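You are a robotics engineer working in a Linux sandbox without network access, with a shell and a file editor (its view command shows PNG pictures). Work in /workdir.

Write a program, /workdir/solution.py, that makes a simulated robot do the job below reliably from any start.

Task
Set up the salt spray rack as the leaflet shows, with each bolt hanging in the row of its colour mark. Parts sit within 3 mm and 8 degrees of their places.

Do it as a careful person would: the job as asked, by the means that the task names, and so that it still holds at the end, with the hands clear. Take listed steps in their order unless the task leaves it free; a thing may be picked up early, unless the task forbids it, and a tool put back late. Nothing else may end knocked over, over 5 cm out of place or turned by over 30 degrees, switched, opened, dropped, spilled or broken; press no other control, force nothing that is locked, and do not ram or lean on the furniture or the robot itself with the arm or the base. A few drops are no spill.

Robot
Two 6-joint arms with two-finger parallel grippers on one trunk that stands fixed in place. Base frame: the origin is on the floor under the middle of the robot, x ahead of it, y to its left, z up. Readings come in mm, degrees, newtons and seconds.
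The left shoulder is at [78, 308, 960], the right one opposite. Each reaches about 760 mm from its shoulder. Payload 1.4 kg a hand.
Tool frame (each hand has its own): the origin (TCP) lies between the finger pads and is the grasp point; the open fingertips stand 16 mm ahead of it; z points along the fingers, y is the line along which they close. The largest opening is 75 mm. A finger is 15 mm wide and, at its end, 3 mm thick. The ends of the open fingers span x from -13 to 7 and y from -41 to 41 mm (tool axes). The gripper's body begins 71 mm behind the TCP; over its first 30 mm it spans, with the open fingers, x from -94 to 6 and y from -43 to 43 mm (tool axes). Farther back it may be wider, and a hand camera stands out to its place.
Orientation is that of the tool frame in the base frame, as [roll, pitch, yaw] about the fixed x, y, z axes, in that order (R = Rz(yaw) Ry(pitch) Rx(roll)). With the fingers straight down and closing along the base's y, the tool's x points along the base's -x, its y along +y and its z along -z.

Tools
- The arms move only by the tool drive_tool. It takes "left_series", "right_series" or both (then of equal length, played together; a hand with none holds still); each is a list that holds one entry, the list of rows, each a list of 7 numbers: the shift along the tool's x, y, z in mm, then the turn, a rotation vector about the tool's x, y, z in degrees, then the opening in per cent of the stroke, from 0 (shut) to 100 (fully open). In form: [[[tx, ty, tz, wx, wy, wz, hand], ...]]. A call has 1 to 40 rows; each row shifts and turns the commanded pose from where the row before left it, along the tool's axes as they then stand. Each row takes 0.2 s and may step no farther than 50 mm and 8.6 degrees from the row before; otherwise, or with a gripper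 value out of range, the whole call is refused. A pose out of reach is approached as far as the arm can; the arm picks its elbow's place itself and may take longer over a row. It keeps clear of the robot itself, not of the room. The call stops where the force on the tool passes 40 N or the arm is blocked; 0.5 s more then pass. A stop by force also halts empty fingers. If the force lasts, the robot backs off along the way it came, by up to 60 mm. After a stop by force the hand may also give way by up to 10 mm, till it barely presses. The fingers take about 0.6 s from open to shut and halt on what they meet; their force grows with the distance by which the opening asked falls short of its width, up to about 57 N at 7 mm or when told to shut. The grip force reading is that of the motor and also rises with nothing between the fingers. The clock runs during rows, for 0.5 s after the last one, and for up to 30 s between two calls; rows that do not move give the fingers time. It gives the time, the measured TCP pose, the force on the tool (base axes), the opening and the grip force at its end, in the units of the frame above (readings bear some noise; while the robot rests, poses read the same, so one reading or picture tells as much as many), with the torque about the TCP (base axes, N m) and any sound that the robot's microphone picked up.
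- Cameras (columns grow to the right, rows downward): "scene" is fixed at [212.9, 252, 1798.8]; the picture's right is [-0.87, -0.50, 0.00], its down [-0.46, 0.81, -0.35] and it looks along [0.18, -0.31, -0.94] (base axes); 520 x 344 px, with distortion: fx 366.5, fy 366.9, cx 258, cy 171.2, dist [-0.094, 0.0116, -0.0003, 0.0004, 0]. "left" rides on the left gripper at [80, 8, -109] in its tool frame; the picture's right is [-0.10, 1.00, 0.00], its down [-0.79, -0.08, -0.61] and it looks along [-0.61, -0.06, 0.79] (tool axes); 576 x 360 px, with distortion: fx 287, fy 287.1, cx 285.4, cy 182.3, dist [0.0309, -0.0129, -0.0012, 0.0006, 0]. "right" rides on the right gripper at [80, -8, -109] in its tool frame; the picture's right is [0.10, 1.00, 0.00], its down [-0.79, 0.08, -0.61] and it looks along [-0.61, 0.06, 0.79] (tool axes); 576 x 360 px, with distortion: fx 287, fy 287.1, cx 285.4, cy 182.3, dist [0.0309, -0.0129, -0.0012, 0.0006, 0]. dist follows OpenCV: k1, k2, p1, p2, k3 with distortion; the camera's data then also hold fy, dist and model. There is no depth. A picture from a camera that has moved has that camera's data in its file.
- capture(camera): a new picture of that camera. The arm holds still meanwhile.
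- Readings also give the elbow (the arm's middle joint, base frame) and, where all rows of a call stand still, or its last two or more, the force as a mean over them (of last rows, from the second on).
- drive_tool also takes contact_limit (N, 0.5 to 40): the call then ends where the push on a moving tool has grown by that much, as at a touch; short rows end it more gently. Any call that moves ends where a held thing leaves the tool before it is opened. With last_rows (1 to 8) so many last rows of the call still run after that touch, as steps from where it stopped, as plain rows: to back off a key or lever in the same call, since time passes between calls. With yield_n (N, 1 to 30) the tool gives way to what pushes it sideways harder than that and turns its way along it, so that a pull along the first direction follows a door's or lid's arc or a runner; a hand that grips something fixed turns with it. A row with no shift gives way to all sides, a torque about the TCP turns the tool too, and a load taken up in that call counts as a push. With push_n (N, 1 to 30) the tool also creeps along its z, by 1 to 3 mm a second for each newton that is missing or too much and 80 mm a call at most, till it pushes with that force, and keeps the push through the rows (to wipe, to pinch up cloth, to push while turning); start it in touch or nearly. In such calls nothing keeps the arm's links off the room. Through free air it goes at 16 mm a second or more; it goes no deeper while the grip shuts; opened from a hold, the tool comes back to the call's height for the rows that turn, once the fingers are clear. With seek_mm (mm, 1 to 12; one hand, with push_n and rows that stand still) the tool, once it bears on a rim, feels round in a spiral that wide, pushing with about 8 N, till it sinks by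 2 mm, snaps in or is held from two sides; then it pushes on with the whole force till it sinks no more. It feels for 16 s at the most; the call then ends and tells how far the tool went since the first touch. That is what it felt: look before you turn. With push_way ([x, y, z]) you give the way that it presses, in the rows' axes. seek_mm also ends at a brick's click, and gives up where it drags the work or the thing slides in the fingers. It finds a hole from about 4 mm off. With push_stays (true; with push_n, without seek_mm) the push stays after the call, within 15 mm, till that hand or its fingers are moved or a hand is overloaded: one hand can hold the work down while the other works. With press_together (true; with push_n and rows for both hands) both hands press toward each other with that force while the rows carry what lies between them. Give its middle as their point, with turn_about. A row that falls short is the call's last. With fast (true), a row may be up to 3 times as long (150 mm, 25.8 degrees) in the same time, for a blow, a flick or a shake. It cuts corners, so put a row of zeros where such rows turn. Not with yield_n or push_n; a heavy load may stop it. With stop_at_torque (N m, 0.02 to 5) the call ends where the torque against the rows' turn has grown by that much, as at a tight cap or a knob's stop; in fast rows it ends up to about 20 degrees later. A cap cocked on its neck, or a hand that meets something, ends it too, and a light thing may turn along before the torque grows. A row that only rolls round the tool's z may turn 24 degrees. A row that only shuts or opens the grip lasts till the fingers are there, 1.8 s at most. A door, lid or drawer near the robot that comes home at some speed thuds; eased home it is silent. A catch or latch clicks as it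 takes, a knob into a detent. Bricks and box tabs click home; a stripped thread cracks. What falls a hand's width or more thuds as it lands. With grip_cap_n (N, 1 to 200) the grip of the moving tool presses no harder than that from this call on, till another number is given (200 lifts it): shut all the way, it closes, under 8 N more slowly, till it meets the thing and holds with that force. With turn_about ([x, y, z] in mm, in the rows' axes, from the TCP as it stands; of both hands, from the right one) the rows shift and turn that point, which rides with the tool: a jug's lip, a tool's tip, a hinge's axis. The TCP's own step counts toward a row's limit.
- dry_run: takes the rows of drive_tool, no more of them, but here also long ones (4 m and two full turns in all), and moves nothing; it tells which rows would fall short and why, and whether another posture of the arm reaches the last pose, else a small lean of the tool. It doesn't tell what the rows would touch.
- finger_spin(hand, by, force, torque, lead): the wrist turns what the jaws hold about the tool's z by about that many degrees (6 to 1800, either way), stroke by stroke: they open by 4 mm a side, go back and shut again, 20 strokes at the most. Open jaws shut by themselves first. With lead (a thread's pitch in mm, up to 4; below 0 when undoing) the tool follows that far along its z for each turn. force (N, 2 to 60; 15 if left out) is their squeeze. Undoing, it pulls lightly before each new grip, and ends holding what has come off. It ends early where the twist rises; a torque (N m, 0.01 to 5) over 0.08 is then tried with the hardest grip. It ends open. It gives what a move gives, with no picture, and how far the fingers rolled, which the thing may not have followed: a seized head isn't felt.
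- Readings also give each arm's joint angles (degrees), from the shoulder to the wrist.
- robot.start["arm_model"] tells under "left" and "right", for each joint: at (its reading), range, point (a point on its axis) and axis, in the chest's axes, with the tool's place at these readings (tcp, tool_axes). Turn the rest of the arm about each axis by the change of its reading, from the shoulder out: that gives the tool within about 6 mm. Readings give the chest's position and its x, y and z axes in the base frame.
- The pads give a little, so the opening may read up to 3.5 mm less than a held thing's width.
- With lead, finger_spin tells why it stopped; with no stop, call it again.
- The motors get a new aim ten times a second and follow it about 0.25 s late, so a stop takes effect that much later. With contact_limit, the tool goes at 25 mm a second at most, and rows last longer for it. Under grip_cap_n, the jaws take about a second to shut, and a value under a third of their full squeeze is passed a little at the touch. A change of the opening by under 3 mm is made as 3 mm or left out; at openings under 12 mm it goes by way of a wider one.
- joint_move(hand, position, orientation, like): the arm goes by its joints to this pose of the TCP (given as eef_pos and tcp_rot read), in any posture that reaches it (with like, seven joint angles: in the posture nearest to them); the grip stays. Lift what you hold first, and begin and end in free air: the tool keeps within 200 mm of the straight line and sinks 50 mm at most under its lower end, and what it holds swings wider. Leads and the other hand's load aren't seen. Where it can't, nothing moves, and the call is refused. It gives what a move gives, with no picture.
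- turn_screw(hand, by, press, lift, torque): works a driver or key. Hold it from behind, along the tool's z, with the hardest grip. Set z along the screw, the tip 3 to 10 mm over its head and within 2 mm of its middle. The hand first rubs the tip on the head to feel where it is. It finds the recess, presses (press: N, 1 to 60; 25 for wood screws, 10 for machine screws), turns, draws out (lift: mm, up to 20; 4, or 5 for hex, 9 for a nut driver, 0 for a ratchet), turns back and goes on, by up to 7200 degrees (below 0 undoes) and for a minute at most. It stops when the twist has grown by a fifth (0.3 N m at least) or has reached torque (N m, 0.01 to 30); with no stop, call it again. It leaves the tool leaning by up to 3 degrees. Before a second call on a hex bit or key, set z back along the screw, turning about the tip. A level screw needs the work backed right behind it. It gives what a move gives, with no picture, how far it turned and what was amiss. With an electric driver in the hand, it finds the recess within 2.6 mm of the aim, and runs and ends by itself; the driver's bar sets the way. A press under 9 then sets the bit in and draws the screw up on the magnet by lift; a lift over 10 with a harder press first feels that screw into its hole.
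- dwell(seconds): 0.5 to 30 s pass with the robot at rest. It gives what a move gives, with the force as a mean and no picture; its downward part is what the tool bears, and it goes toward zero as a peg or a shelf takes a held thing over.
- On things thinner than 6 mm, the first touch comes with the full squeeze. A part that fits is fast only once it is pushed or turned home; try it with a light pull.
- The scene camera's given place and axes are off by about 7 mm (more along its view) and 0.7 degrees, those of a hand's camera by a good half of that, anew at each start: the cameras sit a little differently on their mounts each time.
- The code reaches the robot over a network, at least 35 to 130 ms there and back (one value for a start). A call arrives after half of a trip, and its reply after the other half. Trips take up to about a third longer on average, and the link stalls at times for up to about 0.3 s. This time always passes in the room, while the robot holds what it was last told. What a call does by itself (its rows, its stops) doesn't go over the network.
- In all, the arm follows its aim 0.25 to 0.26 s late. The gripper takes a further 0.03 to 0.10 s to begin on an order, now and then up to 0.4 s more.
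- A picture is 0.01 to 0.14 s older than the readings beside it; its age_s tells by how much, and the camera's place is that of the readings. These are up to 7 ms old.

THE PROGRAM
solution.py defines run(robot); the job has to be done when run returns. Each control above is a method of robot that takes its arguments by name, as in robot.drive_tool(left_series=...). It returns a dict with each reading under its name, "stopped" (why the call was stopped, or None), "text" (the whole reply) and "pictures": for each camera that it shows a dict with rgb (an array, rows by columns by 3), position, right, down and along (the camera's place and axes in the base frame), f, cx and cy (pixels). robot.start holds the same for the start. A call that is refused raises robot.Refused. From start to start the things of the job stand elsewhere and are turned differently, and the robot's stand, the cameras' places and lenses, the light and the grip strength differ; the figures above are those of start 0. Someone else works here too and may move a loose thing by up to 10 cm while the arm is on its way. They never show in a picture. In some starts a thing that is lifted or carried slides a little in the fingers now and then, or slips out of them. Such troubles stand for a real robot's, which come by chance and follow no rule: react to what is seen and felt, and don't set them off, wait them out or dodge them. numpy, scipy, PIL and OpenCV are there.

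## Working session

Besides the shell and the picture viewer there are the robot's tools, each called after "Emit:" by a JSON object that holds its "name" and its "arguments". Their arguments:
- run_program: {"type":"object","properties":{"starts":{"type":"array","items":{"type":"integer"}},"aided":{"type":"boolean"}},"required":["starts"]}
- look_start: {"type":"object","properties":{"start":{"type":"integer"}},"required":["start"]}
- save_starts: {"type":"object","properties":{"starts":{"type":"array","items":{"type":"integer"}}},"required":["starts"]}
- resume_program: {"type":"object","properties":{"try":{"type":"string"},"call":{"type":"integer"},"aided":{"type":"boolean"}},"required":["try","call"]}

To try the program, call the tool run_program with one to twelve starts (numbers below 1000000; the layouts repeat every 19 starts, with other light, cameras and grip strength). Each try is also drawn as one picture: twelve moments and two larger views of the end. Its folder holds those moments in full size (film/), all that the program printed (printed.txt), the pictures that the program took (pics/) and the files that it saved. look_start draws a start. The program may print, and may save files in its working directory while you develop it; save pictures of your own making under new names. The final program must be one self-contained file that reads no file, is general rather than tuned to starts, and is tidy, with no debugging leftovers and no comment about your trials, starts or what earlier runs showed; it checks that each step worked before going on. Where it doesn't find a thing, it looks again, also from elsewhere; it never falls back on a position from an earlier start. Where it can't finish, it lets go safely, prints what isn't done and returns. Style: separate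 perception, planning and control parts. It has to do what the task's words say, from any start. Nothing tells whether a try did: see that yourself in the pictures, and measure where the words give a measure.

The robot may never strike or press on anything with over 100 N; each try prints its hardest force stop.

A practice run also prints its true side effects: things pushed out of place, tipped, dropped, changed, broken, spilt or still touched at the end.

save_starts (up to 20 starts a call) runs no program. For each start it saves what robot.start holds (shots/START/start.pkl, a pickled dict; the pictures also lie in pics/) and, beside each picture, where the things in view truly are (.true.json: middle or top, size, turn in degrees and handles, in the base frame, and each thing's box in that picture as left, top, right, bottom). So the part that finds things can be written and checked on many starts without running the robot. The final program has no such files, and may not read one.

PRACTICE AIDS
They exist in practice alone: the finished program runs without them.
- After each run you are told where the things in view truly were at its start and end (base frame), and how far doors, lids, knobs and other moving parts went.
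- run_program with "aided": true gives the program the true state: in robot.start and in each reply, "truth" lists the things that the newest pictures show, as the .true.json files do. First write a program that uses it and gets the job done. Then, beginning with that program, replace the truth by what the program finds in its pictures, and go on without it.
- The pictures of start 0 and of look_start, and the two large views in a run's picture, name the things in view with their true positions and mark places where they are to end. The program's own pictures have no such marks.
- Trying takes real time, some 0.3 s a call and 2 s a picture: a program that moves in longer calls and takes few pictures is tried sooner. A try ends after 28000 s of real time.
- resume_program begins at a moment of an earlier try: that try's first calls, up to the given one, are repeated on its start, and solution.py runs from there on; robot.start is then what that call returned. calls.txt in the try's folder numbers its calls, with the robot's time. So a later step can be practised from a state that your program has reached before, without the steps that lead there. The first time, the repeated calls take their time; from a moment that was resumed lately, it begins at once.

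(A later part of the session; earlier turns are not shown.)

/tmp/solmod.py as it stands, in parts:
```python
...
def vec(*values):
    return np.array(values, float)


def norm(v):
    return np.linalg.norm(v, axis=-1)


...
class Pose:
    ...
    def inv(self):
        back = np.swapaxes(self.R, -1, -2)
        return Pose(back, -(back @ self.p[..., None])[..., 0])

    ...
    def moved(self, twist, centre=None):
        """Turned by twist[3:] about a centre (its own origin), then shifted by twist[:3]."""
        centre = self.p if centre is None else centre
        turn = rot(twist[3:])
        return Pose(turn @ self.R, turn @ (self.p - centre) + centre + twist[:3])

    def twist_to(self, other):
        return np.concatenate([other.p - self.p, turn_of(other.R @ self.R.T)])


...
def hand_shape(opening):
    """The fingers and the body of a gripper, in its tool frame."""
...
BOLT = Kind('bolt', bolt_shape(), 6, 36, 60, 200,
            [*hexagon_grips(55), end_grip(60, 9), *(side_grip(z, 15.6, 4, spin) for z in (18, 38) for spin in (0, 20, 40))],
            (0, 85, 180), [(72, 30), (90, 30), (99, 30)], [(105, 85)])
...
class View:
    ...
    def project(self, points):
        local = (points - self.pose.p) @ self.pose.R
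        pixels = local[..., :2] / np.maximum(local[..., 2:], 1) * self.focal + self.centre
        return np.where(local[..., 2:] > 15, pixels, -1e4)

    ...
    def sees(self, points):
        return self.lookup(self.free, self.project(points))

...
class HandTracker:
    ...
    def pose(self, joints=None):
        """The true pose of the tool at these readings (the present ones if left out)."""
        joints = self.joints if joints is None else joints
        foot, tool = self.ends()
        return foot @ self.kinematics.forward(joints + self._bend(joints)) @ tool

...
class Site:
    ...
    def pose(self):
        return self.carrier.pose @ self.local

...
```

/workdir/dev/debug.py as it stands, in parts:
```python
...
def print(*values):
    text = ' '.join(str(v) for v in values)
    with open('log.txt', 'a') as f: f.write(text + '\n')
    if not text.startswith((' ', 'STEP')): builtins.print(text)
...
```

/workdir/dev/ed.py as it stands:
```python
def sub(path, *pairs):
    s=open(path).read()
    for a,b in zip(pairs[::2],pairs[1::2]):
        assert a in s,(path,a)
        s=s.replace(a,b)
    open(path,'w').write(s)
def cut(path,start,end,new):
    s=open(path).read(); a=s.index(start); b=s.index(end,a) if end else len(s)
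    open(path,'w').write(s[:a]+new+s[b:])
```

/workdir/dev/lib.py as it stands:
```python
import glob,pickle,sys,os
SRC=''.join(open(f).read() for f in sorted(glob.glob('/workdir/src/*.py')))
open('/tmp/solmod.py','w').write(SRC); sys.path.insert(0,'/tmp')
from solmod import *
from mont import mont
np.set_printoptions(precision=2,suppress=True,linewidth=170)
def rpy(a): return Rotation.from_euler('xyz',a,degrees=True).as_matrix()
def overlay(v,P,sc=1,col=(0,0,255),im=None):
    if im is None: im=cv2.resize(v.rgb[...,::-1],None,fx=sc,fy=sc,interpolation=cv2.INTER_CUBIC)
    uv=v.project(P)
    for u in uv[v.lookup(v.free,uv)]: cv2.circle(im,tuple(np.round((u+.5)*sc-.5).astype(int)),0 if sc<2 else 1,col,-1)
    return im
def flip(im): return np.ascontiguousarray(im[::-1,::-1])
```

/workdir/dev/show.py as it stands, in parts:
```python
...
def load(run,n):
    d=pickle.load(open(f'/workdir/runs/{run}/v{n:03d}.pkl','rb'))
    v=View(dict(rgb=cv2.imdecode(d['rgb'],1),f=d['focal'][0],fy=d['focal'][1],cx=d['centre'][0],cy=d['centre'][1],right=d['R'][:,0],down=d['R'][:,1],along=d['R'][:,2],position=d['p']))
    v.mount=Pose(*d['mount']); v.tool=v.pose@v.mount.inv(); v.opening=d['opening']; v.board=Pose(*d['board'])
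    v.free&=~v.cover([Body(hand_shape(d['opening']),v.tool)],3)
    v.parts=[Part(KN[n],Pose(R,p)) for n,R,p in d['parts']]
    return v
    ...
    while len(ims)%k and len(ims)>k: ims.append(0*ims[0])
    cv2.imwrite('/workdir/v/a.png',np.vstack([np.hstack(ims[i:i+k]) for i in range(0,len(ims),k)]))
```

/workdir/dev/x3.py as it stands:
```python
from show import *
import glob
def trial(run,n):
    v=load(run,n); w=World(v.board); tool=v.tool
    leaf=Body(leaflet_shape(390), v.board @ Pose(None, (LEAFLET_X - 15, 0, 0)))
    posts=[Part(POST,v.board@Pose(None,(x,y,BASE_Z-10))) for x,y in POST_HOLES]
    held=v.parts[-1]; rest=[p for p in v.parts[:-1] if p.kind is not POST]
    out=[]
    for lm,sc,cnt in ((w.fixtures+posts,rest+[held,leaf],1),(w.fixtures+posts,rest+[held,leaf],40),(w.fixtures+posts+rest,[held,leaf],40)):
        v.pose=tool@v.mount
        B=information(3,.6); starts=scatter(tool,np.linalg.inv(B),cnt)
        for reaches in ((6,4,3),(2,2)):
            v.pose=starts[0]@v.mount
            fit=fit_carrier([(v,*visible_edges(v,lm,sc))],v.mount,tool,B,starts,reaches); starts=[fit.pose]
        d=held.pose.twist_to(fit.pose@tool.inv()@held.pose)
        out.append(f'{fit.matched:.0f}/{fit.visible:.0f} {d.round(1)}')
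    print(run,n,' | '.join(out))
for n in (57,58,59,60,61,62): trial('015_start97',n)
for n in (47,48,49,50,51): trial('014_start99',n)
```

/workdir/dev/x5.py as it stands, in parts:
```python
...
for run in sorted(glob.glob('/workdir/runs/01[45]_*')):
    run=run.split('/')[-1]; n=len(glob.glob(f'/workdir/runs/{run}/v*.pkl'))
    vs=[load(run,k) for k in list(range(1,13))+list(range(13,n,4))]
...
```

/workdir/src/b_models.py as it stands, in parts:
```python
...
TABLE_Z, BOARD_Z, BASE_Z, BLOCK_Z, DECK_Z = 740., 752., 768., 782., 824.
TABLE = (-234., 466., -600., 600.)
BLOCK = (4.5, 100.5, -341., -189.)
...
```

```bash
cd /workdir/dev && python - <<'EOF'
from ed import *
sub('/workdir/src/b_models.py',"TABLE = (-234., 466., -600., 600.)","TABLE = (-234., 481., -602., 602.)")
EOF
grep -n "TABLE\b" ../src/*.py; sed -i 's/for lm,sc,cnt in ((w.fixtures+posts,rest+\[held,leaf\],1)/for lm,sc,cnt in ((w.fixtures,posts+rest+[held,leaf],40)/' x3.py; python x3.py; cd ..;  f(){ grep -vE "^    look|reach" runs/$1/log.txt | cut -c1-170; }; f 015_start104 | grep -B14 -A6 "does not show" ;  f 015_start104 | grep -B22 -A14 "does not fit"
```

```text
../src/b_models.py:8:TABLE = (-234., 481., -602., 602.)
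../src/b_models.py:41:    return Shape(16).box(*TABLE, TABLE_Z - 30, TABLE_Z)
../src/e_detect.py:47:    floor = board(grid(*TABLE, TABLE_Z, 6).reshape(-1, 3)).reshape(-1, int((TABLE[3] - TABLE[2]) / 6) + 1, 3)
015_start97 57 35/55 [ 0.1 -4.9  0.2  0.5 -0.1  0.7] | 56/105 [ 0.6 -2.9 -2.2  0.2 -0.8  0.2] | 104/192 [ 0.5 -2.9 -2.2  0.1 -0.9  0.2]
015_start97 58 26/40 [ 0.7 -2.8 -0.8  0.3 -0.4  0.3] | 38/96 [-4.4 -0.5  0.8  0.5 -0.9  0.6] | 83/178 [-4.4 -0.5  0.8  0.5 -0.9  0.7]
015_start97 59 32/53 [-0.1 -4.6  0.7  0.5 -0.   0.7] | 52/88 [ 0.2 -2.8 -1.6  0.2 -0.8  0.2] | 100/180 [-0.  -2.6 -1.5  0.2 -0.8  0.2]
015_start97 60 37/62 [ 0.4 -2.4 -1.7  0.1 -0.7  0.1] | 54/104 [ 0.2 -1.9 -1.9  0.  -0.7  0.1] | 103/194 [ 0.1 -2.  -1.8  0.  -0.7  0.1]
015_start97 61 37/70 [ 0.2 -4.9  0.   0.4 -0.1  0.7] | 48/114 [-2.4 -2.1  0.2  0.4 -0.6  0.5] | 95/197 [-2.5 -2.1 -0.5  0.3 -0.8  0.5]
015_start97 62 36/59 [-2.4  1.1  1.5  0.2 -0.1  0.1] | 49/102 [-0.9 -2.7 -1.7  0.2 -1.   0.3] | 99/190 [-0.9 -2.7 -1.6  0.2 -1.   0.3]
014_start99 47 34/58 [-0.7 -0.1  0.4  0.1 -0.3  0.1] | 44/86 [-1.  -1.6 -0.4  0.2 -0.6  0.3] | 163/288 [-0.7 -1.9 -1.1  0.2 -0.8  0.1]
014_start99 48 27/50 [-0.  -0.4 -0.3  0.  -0.2  0. ] | 37/83 [-3.4 -1.6  0.3  0.4 -0.7  0.6] | 145/267 [-2.1 -2.7 -1.3  0.3 -1.   0.5]
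014_start99 49 22/52 [-1.9 -2.8  1.2  0.5 -0.   0.7] | 33/71 [-2.1 -1.7 -1.1  0.3 -0.8  0.4] | 149/265 [-1.9 -1.9 -1.3  0.2 -0.9  0.4]
014_start99 50 32/70 [-2.9 -1.7  0.6  0.2 -0.  -0.1] | 40/103 [-3.8 -3.3  0.2  0.4 -0.4  0.3] | 169/328 [-3.8 -3.6 -1.   0.2 -0.9  0.1]
014_start99 51 29/69 [-2.1 -0.4  0.7  0.2 -0.2  0.3] | 38/97 [-2.5 -2.6 -0.4  0.4 -0.7  0.6] | 166/323 [-2.5 -2.7 -1.3  0.2 -1.1  0.5]
  hop 9.5 take 2.4 direct 9.5 arm -1 width 24.0 at 55.0 tilt 45 skew 0 goal
  hop 10.3 take 3.3 direct 10.3 arm -1 width 24.0 at 55.0 tilt 45 skew 0 goal
    refit bolt 0.57 84 [ 0.37 -0.93  0.18 -0.54  0.31 -0.1 ]
    at grip [-2.17 -1.23 -0.12] [-0.06  0.04 -0.05]
    gripped 23.7 54.1
    inspect  0.54 0.62 65 0.8 [-1.27 -2.03  0.72  1.58 -0.03 -1.01] [-0.86 -2.57 -0.36  0.99  0.07 -2.78]
    inspect  0.59 0.6 64 0.3 [ 0.02 -0.52 -0.26  0.46  0.23 -0.49] [ 0.16 -0.7  -0.56  0.21  0.49 -1.22]
    inspect  0.6 0.6 64 0.3 [ 0.02  0.   -0.02  0.    0.03  0.01] [ 0.39 -0.   -0.43  0.2   0.52  0.29]
    refit base 0.58 131 [ 0.06 -0.01  0.02  0.01  0.01 -0.21]
    hover 7.7 [-2.13 -1.55 57.12 -0.48  0.45  0.23]
    lower 42 [ 1.68 -0.25 43.53 -0.04 -0.24 -0.12] [0.6, 0.2, 1.3]
    lower 30.5 [ 0.98  0.58 28.53 -0.39 -0.1   0.08] [0.5, 0.3, 0.3]
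    lower 15.5 [ 2.49 -0.72 14.28 -0.   -0.35 -0.09] [-0.1, -0.1, 1.0]
    lower 6.7 [ 1.76  1.01  8.47 -0.08 -0.35  0.03] [-0.9, -1.0, 2.1]
a yellow bolt: the bolt does not show where it was set down
STEP a yellow bolt (34, 47.0, 781.7) try 2
    refit nut 0.49 245 [-0.08  0.32 -0.15  0.79  0.39 -0.35]
    refit nut 0.54 189 [-0.1   0.17  0.03  0.49  0.51 -0.54]
    refit deck 0.6 1028 [ 0.13 -0.05  0.02 -0.02  0.01  0.15]
    refit bolt 0.5 189 [ 0.21 -0.12 -0.07  1.16  0.06  0.93]
    refit bolt 0.53 215 [-0.15  0.16  0.01 -0.41  0.41 -0.58]
    inspect  0.62 0.63 64 0.2 [-0.01 -0.05 -0.02  0.02  0.02 -0.02] [-0.23 -0.04  0.45 -0.    0.57 -0.07]
    refit base 0.62 205 [ 0.1   0.04 -0.12 -0.   -0.01  0.08]
    hover 5.9 [-2.1  -2.02 56.36 -0.54  0.59 -0.23]
    lower 42 [-0.3  -0.59 40.46 -0.22 -0.05  0.34] [-2.7, -0.8, 0.1]
    lower 27.5 [-0.43 -0.68 26.45 -0.25  0.19  0.06] [-0.9, 0.0, 1.3]
    lower 13.5 [-0.3  -0.67 11.66  0.04  0.1  -0.07] [-0.6, 0.5, 1.2]
    lower 4.9 [ 0.67  1.07  6.98  0.01 -0.12  0.02] [-0.1, -1.0, 2.3]
    refit bolt 0.61 60 [ 0.59  0.48  0.12 -0.45  0.27 -0.02]
    placed [1.08 0.53]
STEP the collector tube (28.0, -98.0, 757.0) try 1
  hop 31.2 take 19.5 direct 31.2 arm 1 width 32 at 72.0 tilt 21 skew 12 goal
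    refit tube 0.89 65 [-0.39 -0.39 -0.05  0.03 -0.48 -0.6 ]
    at grip [-1.25 -2.24 -0.28] [-0.29  0.2  -0.  ]
    gripped 31.1 16.2
    inspect  0.73 0.81 44 0.9 [ 0.82  1.14  1.67 -0.18 -1.04  0.55] [ 0.38  0.98  4.17 -0.13 -3.22  0.44]
    inspect  0.72 0.74 44 0.9 [-0.22 -0.09  0.31  0.02 -0.28 -0.09] [-0.13 -0.2   1.99  0.   -1.83 -0.21]
    inspect  0.74 0.74 44 0.4 [-0.11 -0.04  0.3   0.01 -0.24 -0.04] [-0.43 -0.1   1.62  0.01 -1.05 -0.08]
    inspect  0.8 0.86 44 0.9 [ 0.03 -0.04  0.04  0.01 -0.02 -0.02] [-0.22 -0.18  2.15  0.01 -2.21 -0.16]
    hover 0.0 [ 0.23 -1.76  3.22 -0.28  0.35  0.09]
    lower -1.0 [ 0.13  0.9   0.36 -0.2  -0.24  0.07] [-1.1, -2.4, 3.2]
    refit tube 0.9 53 [ 3.75  0.03 -0.01 -0.19 -0.    0.04]
    placed [3.72 0.2 ]
the collector tube: the hand does not fit where the tube is to go
STEP the collector tube (28.0, -98.0, 757.0) try 2
  hop 11.7 take 8.5 direct 11.7 arm 1 width 32 at 72.0 tilt 33 skew 0 goal
    refit tube 0.85 68 [ 0.39 -0.01  0.05  0.23  0.    0.21]
    at grip [-0.1   0.63  0.57] [-0.01 -0.12  0.4 ]
    gripped 31.1 16.4
    inspect  0.79 0.82 50 0.2 [ 1.   -0.39  0.64  0.1  -0.02 -0.15] [ 0.94 -0.39  0.77  0.06 -0.46 -0.21]
    inspect  0.81 0.82 49 0.2 [ 0.01  0.02  0.09 -0.01 -0.06  0.01] [-0.13 -0.    0.35 -0.   -0.57 -0.02]
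    inspect SLID 0.29 0.59 49 6.0 [ 0.01 -0.1   0.03  0.03 -0.01 -0.05] [-6.76 -0.14  8.18 -0.41 -9.84 -0.65]
    inspect  0.55 0.57 77 0.5 [-0.04 -0.12 -0.03  0.04 -0.   -0.04] [-0.08 -0.07 -0.38 -0.01 -0.21  0.25]
    refit base 0.53 40 [ 0.03  0.28 -0.13 -0.    0.01  0.06]
    hover 0.0 [-0.9   1.59 17.82  0.13  0.24  0.16]
    lower 3 [ 3.7  -4.11 10.21 -0.61 -0.94 -0.05] [1.0, 0.8, 3.0]
    lower -1.0 [ 4.03 -3.38  4.55 -0.69 -1.02 -0.02] [-0.9, 0.9, 2.0]
    lower -5.0 [ 3.73 -3.5   2.17 -0.71 -0.87  0.1 ] [-0.1, 0.2, 3.1]
```

```bash
cd /workdir;  f(){ grep -vE "reach" runs/$1/log.txt | cut -c1-170; }; f 015_start113 | grep -E "found|STEP a nut|hop.*array" | head -30; f 015_start113 | grep -B12 -A3 "post does not show" ;  f 015_start113 | grep -A75 "STEP a black bolt (-34.*try 1" | grep -vE "refit|look"
```

```text
  found funnel None [ 340.92 -443.86  781.62] [-0.02 -0.01  1.  ]
  found nut None [ 367.63 -295.76  759.  ] [ 0. -0.  1.]
  found nut None [ 600.16 -376.23  747.  ] [-0.  0.  1.]
  found bolt black [ 621.85 -342.28  750.89] [0.97 0.25 0.09]
  found bolt yellow [ 260.74 -334.93  776.  ] [ 0. -0.  1.]
  found bolt zinc [ 525.22 -276.97  788.  ] [ 0. -0.  1.]
  found bolt black [ 590.16 -427.49  776.  ] [ 0. -0.  1.]
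  found tube None [ 246.97 -456.93  782.5 ] [-0.  0.  1.]
STEP a nut (-35.0, -74.0, 768.0) try 1
  found bolt yellow [ 500.19 -434.49  788.  ] [-0.  0.  1.]
STEP a nut (-35.0, -74.0, 768.0) try 2
  found bolt zinc [ 242.85 -229.06  776.  ] [ 0. -0.  1.]
STEP a nut (-35.0, -74.0, 768.0) try 3
STEP a nut (-35.0, -119.0, 768.0) try 1
STEP a nut (-35.0, -119.0, 768.0) try 2
  found nut None [ 599.76 -376.15  746.66] [-0.01 -0.01  1.  ]
STEP a nut (-35.0, -119.0, 768.0) try 3
  found post None [371.51  37.78 795.73] [ 0.01 -0.01  1.  ]
  hop 48.4 take 8.4 direct 1000.8 arm -1 width 27.7 at 55.0 tilt 30 skew 0 (array([ 301., -589.,  748.]), array([-0.7 , -0.7 ,  0.09]))
  found bolt black [ 550.74 -426.02  758.99] [-0.95 -0.03  0.32]
  hop 50.2 take 10.2 direct 1001.3 arm -1 width 27.7 at 55.0 tilt 30 skew 0 (array([ 301., -589.,  748.]), array([-0.7 , -0.7 ,  0.09]))
  hop 54.8 take 15.1 direct 1002.0 arm -1 width 27.7 at 55.0 tilt 25 skew 0 (array([ 301., -589.,  748.]), array([-0.7 , -0.7 ,  0.09]))
  hop 47.7 take 8.3 direct 1000.6 arm -1 width 27.7 at 55.0 tilt 30 skew 0 (array([ 301., -589.,  748.]), array([-0.7 , -0.7 ,  0.09]))
    look 55 l t 291.3 0.63 565 [-0.33 -0.32  0.02 -0.06  0.12 -0.  ]
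    inspect  0.28 0.4 51 7.0 [-0.14  0.02 -0.    0.2   0.21 -0.05] [ -6.64  -0.15  -0.5    0.35 -10.25  -0.39]
    look 56 l t 293.5 0.63 634 [ 0.32 -0.02  0.04 -0.11 -0.04  0.05]
    inspect  0.47 0.5 49 0.3 [-0.43  0.41 -0.15 -0.37 -0.16  0.02] [-1.02  0.44  0.45 -0.44 -0.18  0.12]
    look 57 l t 298.8 0.63 804 [ 0.44  0.71 -0.08  0.   -0.1   0.02]
    inspect  0.45 0.51 49 0.6 [-0.04 -0.07 -0.02  0.03 -0.01  0.  ] [-0.52 -0.45  1.03  0.22  0.7   0.06]
    refit base 0.8 302 [-0.13 -0.01 -0.    0.01  0.01 -0.05]
    hover 0.0 [ 1.06  1.91 19.08  0.04 -0.02  0.23]
    lower 2 [-0.66 -0.5   3.49 -0.03  0.05 -0.18] [0.6, 0.6, 2.1]
    lower -2 [-0.39 -0.35 -0.01 -0.09 -0.03  0.02] [0.3, -0.3, 3.5]
    look 58 l t 305.2 0.64 811 [-0.25 -0.85 -0.59  0.06 -0.1  -0.05]
    refit post 0.34 74 [-0.41 -1.16  0.14  0.58  0.97  0.  ]
a post: the post does not show where it was set down
STEP a post (-44.0, 122.0, 758.0) try 2
    look 59 l t 307.6 0.65 1244 [ 0.   -0.74  0.17 -0.1  -0.12 -0.08]
    look 60 l t 310.1 0.64 1127 [-0.38 -0.2  -0.33  0.13  0.22 -0.12]
STEP a black bolt (-34, 2.0, 781.7) try 1
  hop 47.7 take 8.3 direct 1000.6 arm -1 width 27.7 at 55.0 tilt 30 skew 0 (array([ 301., -589.,  748.]), array([-0.7 , -0.7 ,  0.09]))
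    at grip [-0.38 -0.26 -3.95] [-0.07 -0.18  0.02]
    at grip [-0.2  -1.2   0.03] [-0.11 -0.18  0.11]
    gripped 26.6 54.2
    inspect  0.56 0.6 71 1.1 [ 0.84  0.69 -0.51  0.39  0.2   0.75] [-0.04  0.77  0.17  0.01  1.18  0.98]
    inspect  0.61 0.62 71 0.8 [ 0.03 -0.02 -0.   -0.06  0.21 -0.04] [-0.8   0.05  0.87 -0.14  0.72  0.06]
    inspect  0.55 0.57 71 0.7 [-0.   -0.03 -0.02 -0.01  0.03 -0.04] [-0.09 -0.12 -0.39  0.06  0.87 -0.27]
    hover 0.0 [ 2.05  2.18  6.84  0.51 -0.44 -0.14]
    lower -1.0 [ 0.01  0.02  0.86 -0.09 -0.19 -0.12] [-0.5, 1.5, 2.2]
    placed [1.3  0.77]
STEP a black bolt (-34, 2.0, 781.7) try 2
  hop 10.6 take 6.0 direct 10.6 arm -1 width 27.7 at 55.0 tilt 36 skew 0 goal
    at grip [ 1.83 -0.79  0.4 ] [-0.06  0.1  -0.11]
    gripped 26.6 53.7
    inspect  0.7 0.71 76 0.2 [ 0.81 -1.17  0.85  0.62 -0.22 -0.92] [ 0.57 -1.16  1.36  0.27 -0.27 -1.24]
    inspect  0.71 0.72 76 0.2 [ 0.17  0.   -0.11 -0.01  0.24 -0.05] [-0.04  0.02  0.48 -0.1   0.68 -0.17]
    inspect SLID 0.44 0.51 76 3.7 [ 0.01 -0.01  0.02 -0.   -0.01  0.01] [ 3.69 -0.57 -2.86  0.12  5.53 -0.55]
    inspect  0.52 0.56 77 2.2 [-0.05 -0.05  0.    0.02 -0.02 -0.03] [-2.12  0.09  1.4  -0.05 -4.57  0.21]
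    hover 3.1 [-0.71 -1.52 58.75 -0.22  0.3  -0.4 ]
    lower 42 [ 4.1   2.98 49.43  0.93 -1.1  -0.08] [-1.4, -1.1, 5.0]
    lower 36.4 [ 8.73  4.83 49.57  1.45 -2.28  0.04] [-2.4, -1.1, 6.2]
    inspect  0.54 0.55 77 0.5 [-0.05  0.13 -0.04 -0.06  0.    0.07] [ 0.59  0.27 -1.46 -0.17 -0.05  0.3 ]
      seen 0 [ 3.81  5.39 47.17  1.99 -2.23  0.37]
    lower 42 [ 1.73 -1.23 47.88  0.02 -0.26 -0.12] [0.3, 1.6, 4.4]
    lower 34.9 [ 7.5   2.54 47.91  1.24 -1.92 -0.29] [-0.9, -0.9, 5.0]
    inspect SLID 0.44 0.51 77 2.7 [ 0.32  0.27 -0.26 -0.13  0.51  0.13] [-0.74  0.36 -1.1  -0.1  -0.7   0.51]
      seen 1 [11.62  2.11 51.52  1.64 -2.11 -0.44]
    lower 42 [-0.99 -1.44 48.79 -0.03  0.09  0.24] [-0.4, -0.8, 2.7]
    lower 35.8 [-2.2  -1.59 40.06 -0.18  0.23  0.05] [1.0, 0.5, 1.3]
    lower 27.1 [-1.48 -1.58 30.36 -0.33  0.29  0.09] [0.4, 0.0, 1.3]
    lower 17.4 [-1.39 -1.65 20.66 -0.34  0.29 -0.  ] [1.1, 0.9, 2.1]
    lower 7.7 [-1.25 -1.09 11.73 -0.17  0.15  0.07] [-1.6, -0.8, 0.8]
    lower 2.1 [-1.72 -0.52  7.36 -0.09  0.08  0.15] [0.8, -0.3, -0.4]
    lower -1.9 [-1.32 -0.63  5.33 -0.18  0.2   0.17] [-0.1, -1.0, 1.1]
    lower -5.9 [ 0.82 -0.5   3.99  0.19 -0.44 -0.06] [-3.3, -3.5, 5.7]
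    placed [0.72 1.38]
STEP the collector tube (28.0, -98.0, 757.0) try 1
  hop 0.3 take 0.2 direct 0.3 arm -1 width 32 at 67.0 tilt 10 skew 0 goal
    at grip [-0.26  0.49 -1.29] [0.04 0.01 0.04]
    gripped 31.0 16.8
    inspect  0.56 0.58 70 0.5 [-0.54 -0.27  0.03  0.38 -0.03 -0.1 ] [-0.14 -0.31 -1.47  0.3  -0.38 -0.22]
    inspect  0.56 0.58 70 0.3 [-0.55  0.03 -0.08  0.   -0.36 -0.  ] [-0.29 -0.03 -1.05  0.03 -0.63 -0.03]
    inspect  0.63 0.72 70 0.6 [-0.14 -0.07 -0.    0.02 -0.1   0.  ] [ 0.15 -0.1  -1.72 -0.09 -0.77  0.13]
    hover 0.0 [-0.99 -2.48 14.9  -0.2   0.06  0.07]
    lower 3 [ 1.09  1.    4.7  -0.01 -0.21  0.25] [0.4, -0.7, 1.4]
    lower -1.0 [ 1.09  1.19 -0.4  -0.02 -0.21  0.13] [0.3, -0.3, 1.8]
    placed [0.93 0.79]
STEP the funnel (28.0, -98.0, 830.5) try 1
  hop 0.2 take 0.1 direct 0.2 arm -1 width 56 at 43.0 tilt 5 skew 0 goal
```

View /workdir/runs/015_start113/film.png

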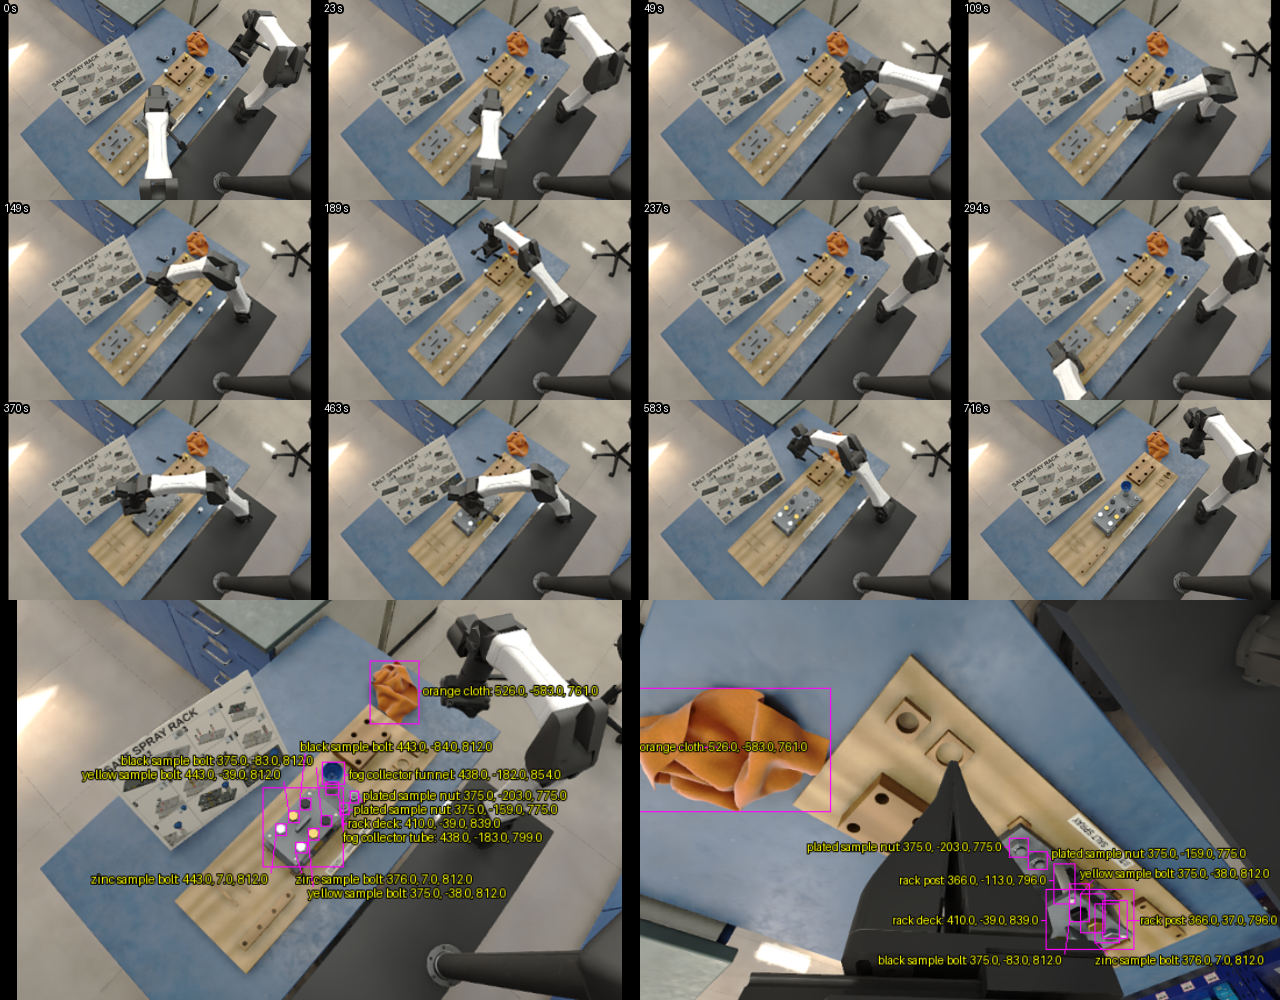

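```bash
cd /workdir/dev && cat > x6.py <<'EOF'
from show import *
import glob
run=sys.argv[1]; P=vec(*map(float,sys.argv[2:5])); half=int(sys.argv[5]) if len(sys.argv)>5 else 45
n=len(glob.glob(f'/workdir/runs/{run}/v*.pkl')); ims=[]
for k in range(1,n+1):
    v=load(run,k)
    if v.sees(P) and norm(v.pose.p-P)<480:
        h=int(np.clip(half*287/norm(v.pose.p-P),25,110)); c=np.clip(v.project(P).astype(int),h,np.array([576,360])-h)
        im=flip(cv2.resize(v.rgb[c[1]-h:c[1]+h,c[0]-h:c[0]+h,::-1],(120,120))); cv2.putText(im,str(k),(2,14),0,.5,(0,255,255),2); ims.append(im)
ims=ims[:60]
while len(ims)%12: ims.append(0*ims[0])
cv2.imwrite('/workdir/v/a.png',np.vstack([np.hstack(ims[i:i+12]) for i in range(0,len(ims),12)]))
EOF
python x6.py 015_start113 585 -427 775 70; grep -E "^STEP|look|not where" ../runs/015_start113/log.txt | awk '/look/{printf "%s ",$2} !/look/{printf "\n%s: ",$0}' | cut -c1-120
```

```text
1 2 3 4 5 6 7 8 9 10 11 12 
STEP a nut (-35.0, -74.0, 768.0) try 1: 13 14 15 16 17 
STEP a nut (-35.0, -74.0, 768.0) try 2: 18 19 20 21 22 
STEP a nut (-35.0, -74.0, 768.0) try 3: 23 24 25 26 27 
STEP a nut (-35.0, -119.0, 768.0) try 1: 28 
a nut: the nut is not where it was: 
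STEP a nut (-35.0, -119.0, 768.0) try 2: 29 30 31 32 33 
STEP a nut (-35.0, -119.0, 768.0) try 3: 34 35 36 37 38 
STEP a post (44.0, -28.0, 758.0) try 1: 39 40 41 42 43 
STEP a post (44.0, 122.0, 758.0) try 1: 44 45 46 47 48 
STEP a post (-44.0, -28.0, 758.0) try 1: 49 50 51 52 53 
STEP a post (-44.0, 122.0, 758.0) try 1: 54 55 56 57 58 
STEP a post (-44.0, 122.0, 758.0) try 2: 59 60 61 62 63 
STEP the deck (0, 47.0, 824.0) try 1: 64 65 66 67 68 
STEP a zinc bolt (34, 92.0, 781.7) try 1: 69 70 71 72 73 74 
STEP a zinc bolt (-34, 92.0, 781.7) try 1: 75 76 77 78 79 
STEP a yellow bolt (34, 47.0, 781.7) try 1: 80 81 82 83 84 
STEP a yellow bolt (-34, 47.0, 781.7) try 1: 85 86 87 88 89 
STEP a black bolt (34, 2.0, 781.7) try 1: 90 
a black bolt: the bolt is not where it was: 
STEP a black bolt (34, 2.0, 781.7) try 2: 91 92 93 94 95 
STEP a black bolt (34, 2.0, 781.7) try 3: 96 97 98 99 100 101 
STEP a black bolt (34, 2.0, 781.7) try 4: 102 103 104 105 106 
STEP a black bolt (-34, 2.0, 781.7) try 1: 107 108 109 110 111 
STEP a black bolt (-34, 2.0, 781.7) try 2: 112 113 114 115 116 117 118 119 
STEP the collector tube (28.0, -98.0, 757.0) try 1: 120 121 122 123 124 
STEP the funnel (28.0, -98.0, 830.5) try 1: 125 126 127 128 129 130 131 132 133 
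```

View /workdir/v/a.png

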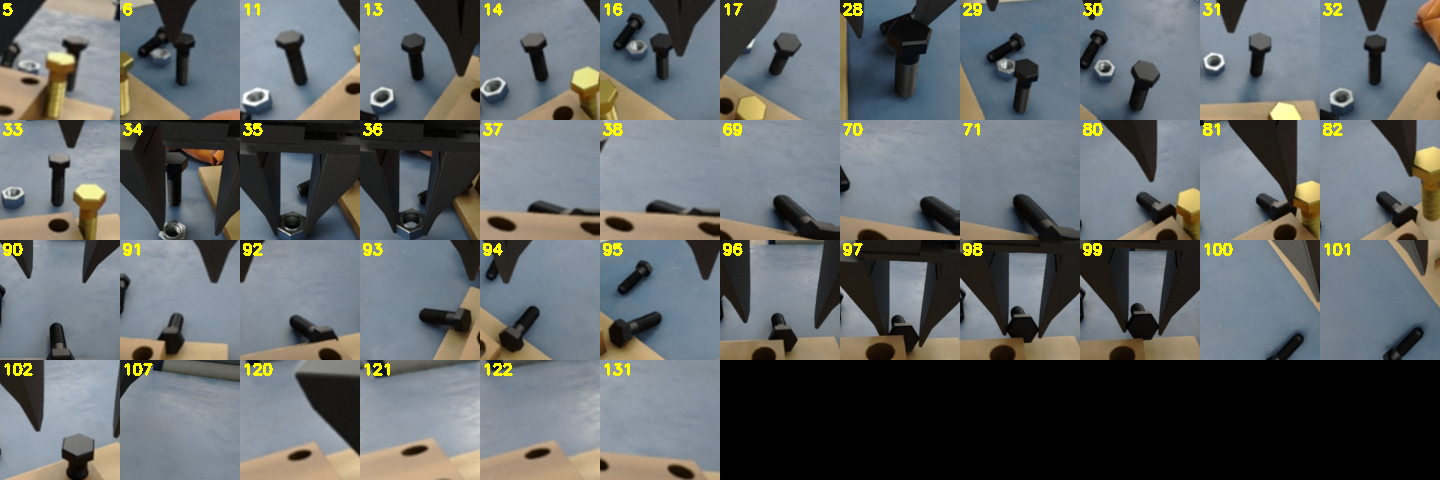

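```bash
cd /workdir/dev && grep -A12 "STEP a nut (-35.0, -119.0, 768.0) try 3" ../runs/015_start113/log.txt | cut -c1-170;  grep -A6 "STEP a nut (-35.0, -119.0, 768.0) try 1" ../runs/015_start113/log.txt | cut -c1-170; cat > x7.py <<'EOF'
from show import *
a,b=load('015_start113',34),load('015_start113',35)
bolt=min(a.parts,key=lambda p:norm(p.middle-vec(590,-427,776)))
print(a.opening,b.opening)
for s in np.linspace(0,1,6):
    tool=a.tool.moved(s*a.tool.twist_to(b.tool)); L=tool.inv()(bolt.pose(BOLT.skin))
    H=hand_shape(a.opening); d=[(L@pl[:,:3].T+pl[:,3]).max(1) for pl in H.planes]
    k=np.argmin([x.min() for x in d]); print(s,k,d[k].min().round(1),L[d[k].argmin()].round(1))
EOF
python x7.py; python show.py 015_start113 28 34 35 -f
```

```text
STEP a nut (-35.0, -119.0, 768.0) try 3
  hop 24.1 take 22.9 direct 24.1 arm -1 width 24.0 at 7.0 tilt 4 skew 0 goal
    look 34 r t 179.4 0.6 156 [-8.89  4.03 -7.36 -0.07  1.45  0.14]
    refit nut 0.52 69 [ 0.42  0.35  0.09 -0.3  -0.03  1.16]
    at grip [ 0.87 -3.23 12.51] [-1.28  0.03  0.  ]
    at grip [-0.48  1.92  0.51] [-0.26  0.26  0.21]
    gripped 23.4 40.4
    look 35 r t 186.5 0.58 106 [ 5.66  0.36  6.63 -0.01 -0.97 -0.08]
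    inspect  0.55 0.61 49 0.7 [ 0.59 -0.5   0.03 -0.27  0.13  0.23] [-0.92 -0.26  2.4   0.11  1.43 -0.19]
    reach [ -2.1   -0.07 -13.05   0.15   0.84  -0.07]
    reach [-1.8   0.64  2.33  0.09  0.5   0.06]
    look 36 r t 189.4 0.61 135 [-0.39  0.    1.14 -0.02 -0.    0.04]
    inspect  0.6 0.63 49 0.4 [-0.06  0.11  0.1  -0.16  0.02 -0.01] [-1.49  0.3   2.07 -0.33 -0.43 -0.24]
STEP a nut (-35.0, -119.0, 768.0) try 1
  hop 21.1 take 19.4 direct 21.1 arm -1 width 24.0 at 7.0 tilt 20 skew 0 goal
    look 28 r t 159.3 0.57 413 [-9.52  1.06 -8.09  0.24  1.81  0.01]
    refit nut 0.24 19 [-0.08 -0.08 -0.01  0.01  0.    3.94]
a nut: the nut is not where it was
STEP a nut (-35.0, -119.0, 768.0) try 2
    look 29 r t 162.9 0.55 843 [ 6.74 -1.8   6.8  -0.48 -1.52 -0.12]
45.2 23.4
0.0 3 7.8 [-44.6  22.7 -16.5]
0.2 4 5.9 [-45.   19.2 -19.9]
0.4 4 6.0 [-46.2  18.  -23.4]
0.6000000000000001 4 6.0 [-50.8  18.3 -26.7]
0.8 4 7.4 [-53.3  16.9 -30.2]
1.0 4 7.9 [-56.7  16.5 -32.1]
```

View /workdir/v/a.png

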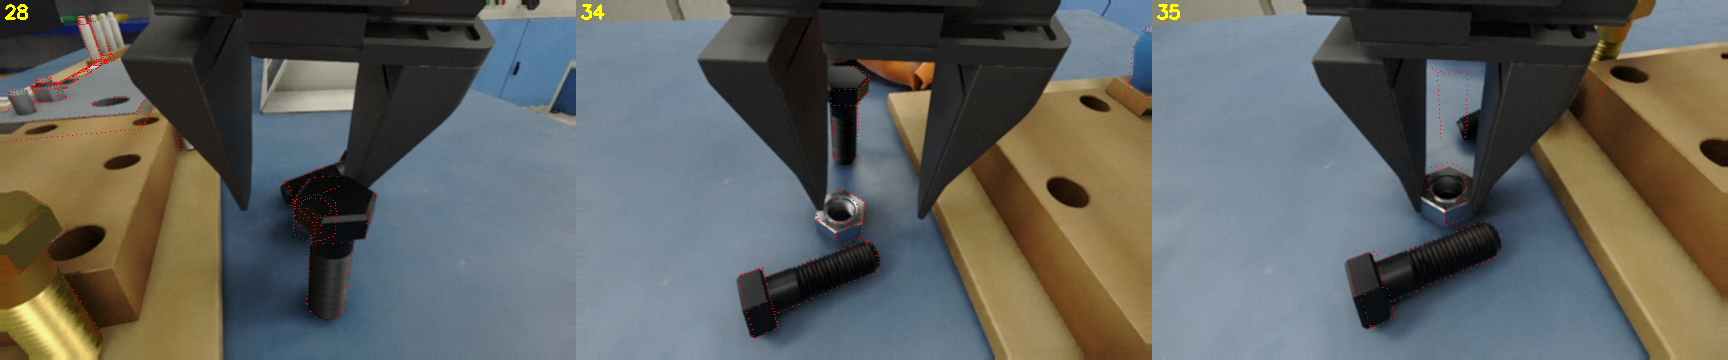

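```bash
cd /workdir; ls; ls src dev; wc -l src/*.py; cat dev/build.sh dev/final.sh
```

```text
__pycache__
dev
old
pics
runs
shots
solution.py
src
start0
v
dev:
build.sh
debug.py
dims.py
ed.py
ex1.py
ex2.py
ex3.py
ex4.py
ex5.py
ex6.py
ex7.py
exlib.py
final.sh
g0.py
g1.py
g2.py
g3.py
j0.py
j1.py
j2.py
j3.py
j4.py
kin.py
lib.py
mont.py
poses0.pkl
poses1.pkl
s0.py
s1.py
s2.py
s3.py
s4.py
s5.py
s6.py
s7.py
show.py
surv.py
t1.py
tr.py
v1.py
v2.py
w0.py
w1.py
w2.py
w3.py
w4.py
w5.py
x1.py
x2.py
x3.py
x4.py
x5.py
x6.py
x7.py

src:
a_geometry.py
b_hand.py
b_models.py
c_vision.py
d_world.py
e_detect.py
e_scene.py
f_plan.py
f_task.py
g_arm.py
h_worker.py
i_job.py
   245 src/a_geometry.py
   133 src/b_hand.py
   172 src/b_models.py
   182 src/c_vision.py
   198 src/d_world.py
   253 src/e_detect.py
   136 src/e_scene.py
    74 src/f_plan.py
   229 src/f_task.py
   107 src/g_arm.py
   240 src/h_worker.py
   191 src/i_job.py
  2160 total
#!/bin/bash
cd /workdir; cat src/*.py dev/debug.py "$@" > solution.py; python -m py_compile solution.py
#!/bin/bash
# builds the program without the debugging lines
cd /workdir; cat src/*.py | grep -v '# DEBUG' > solution.py; python -m py_compile solution.py; python -m pyflakes solution.py 2>/dev/null; wc -l solution.py
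```

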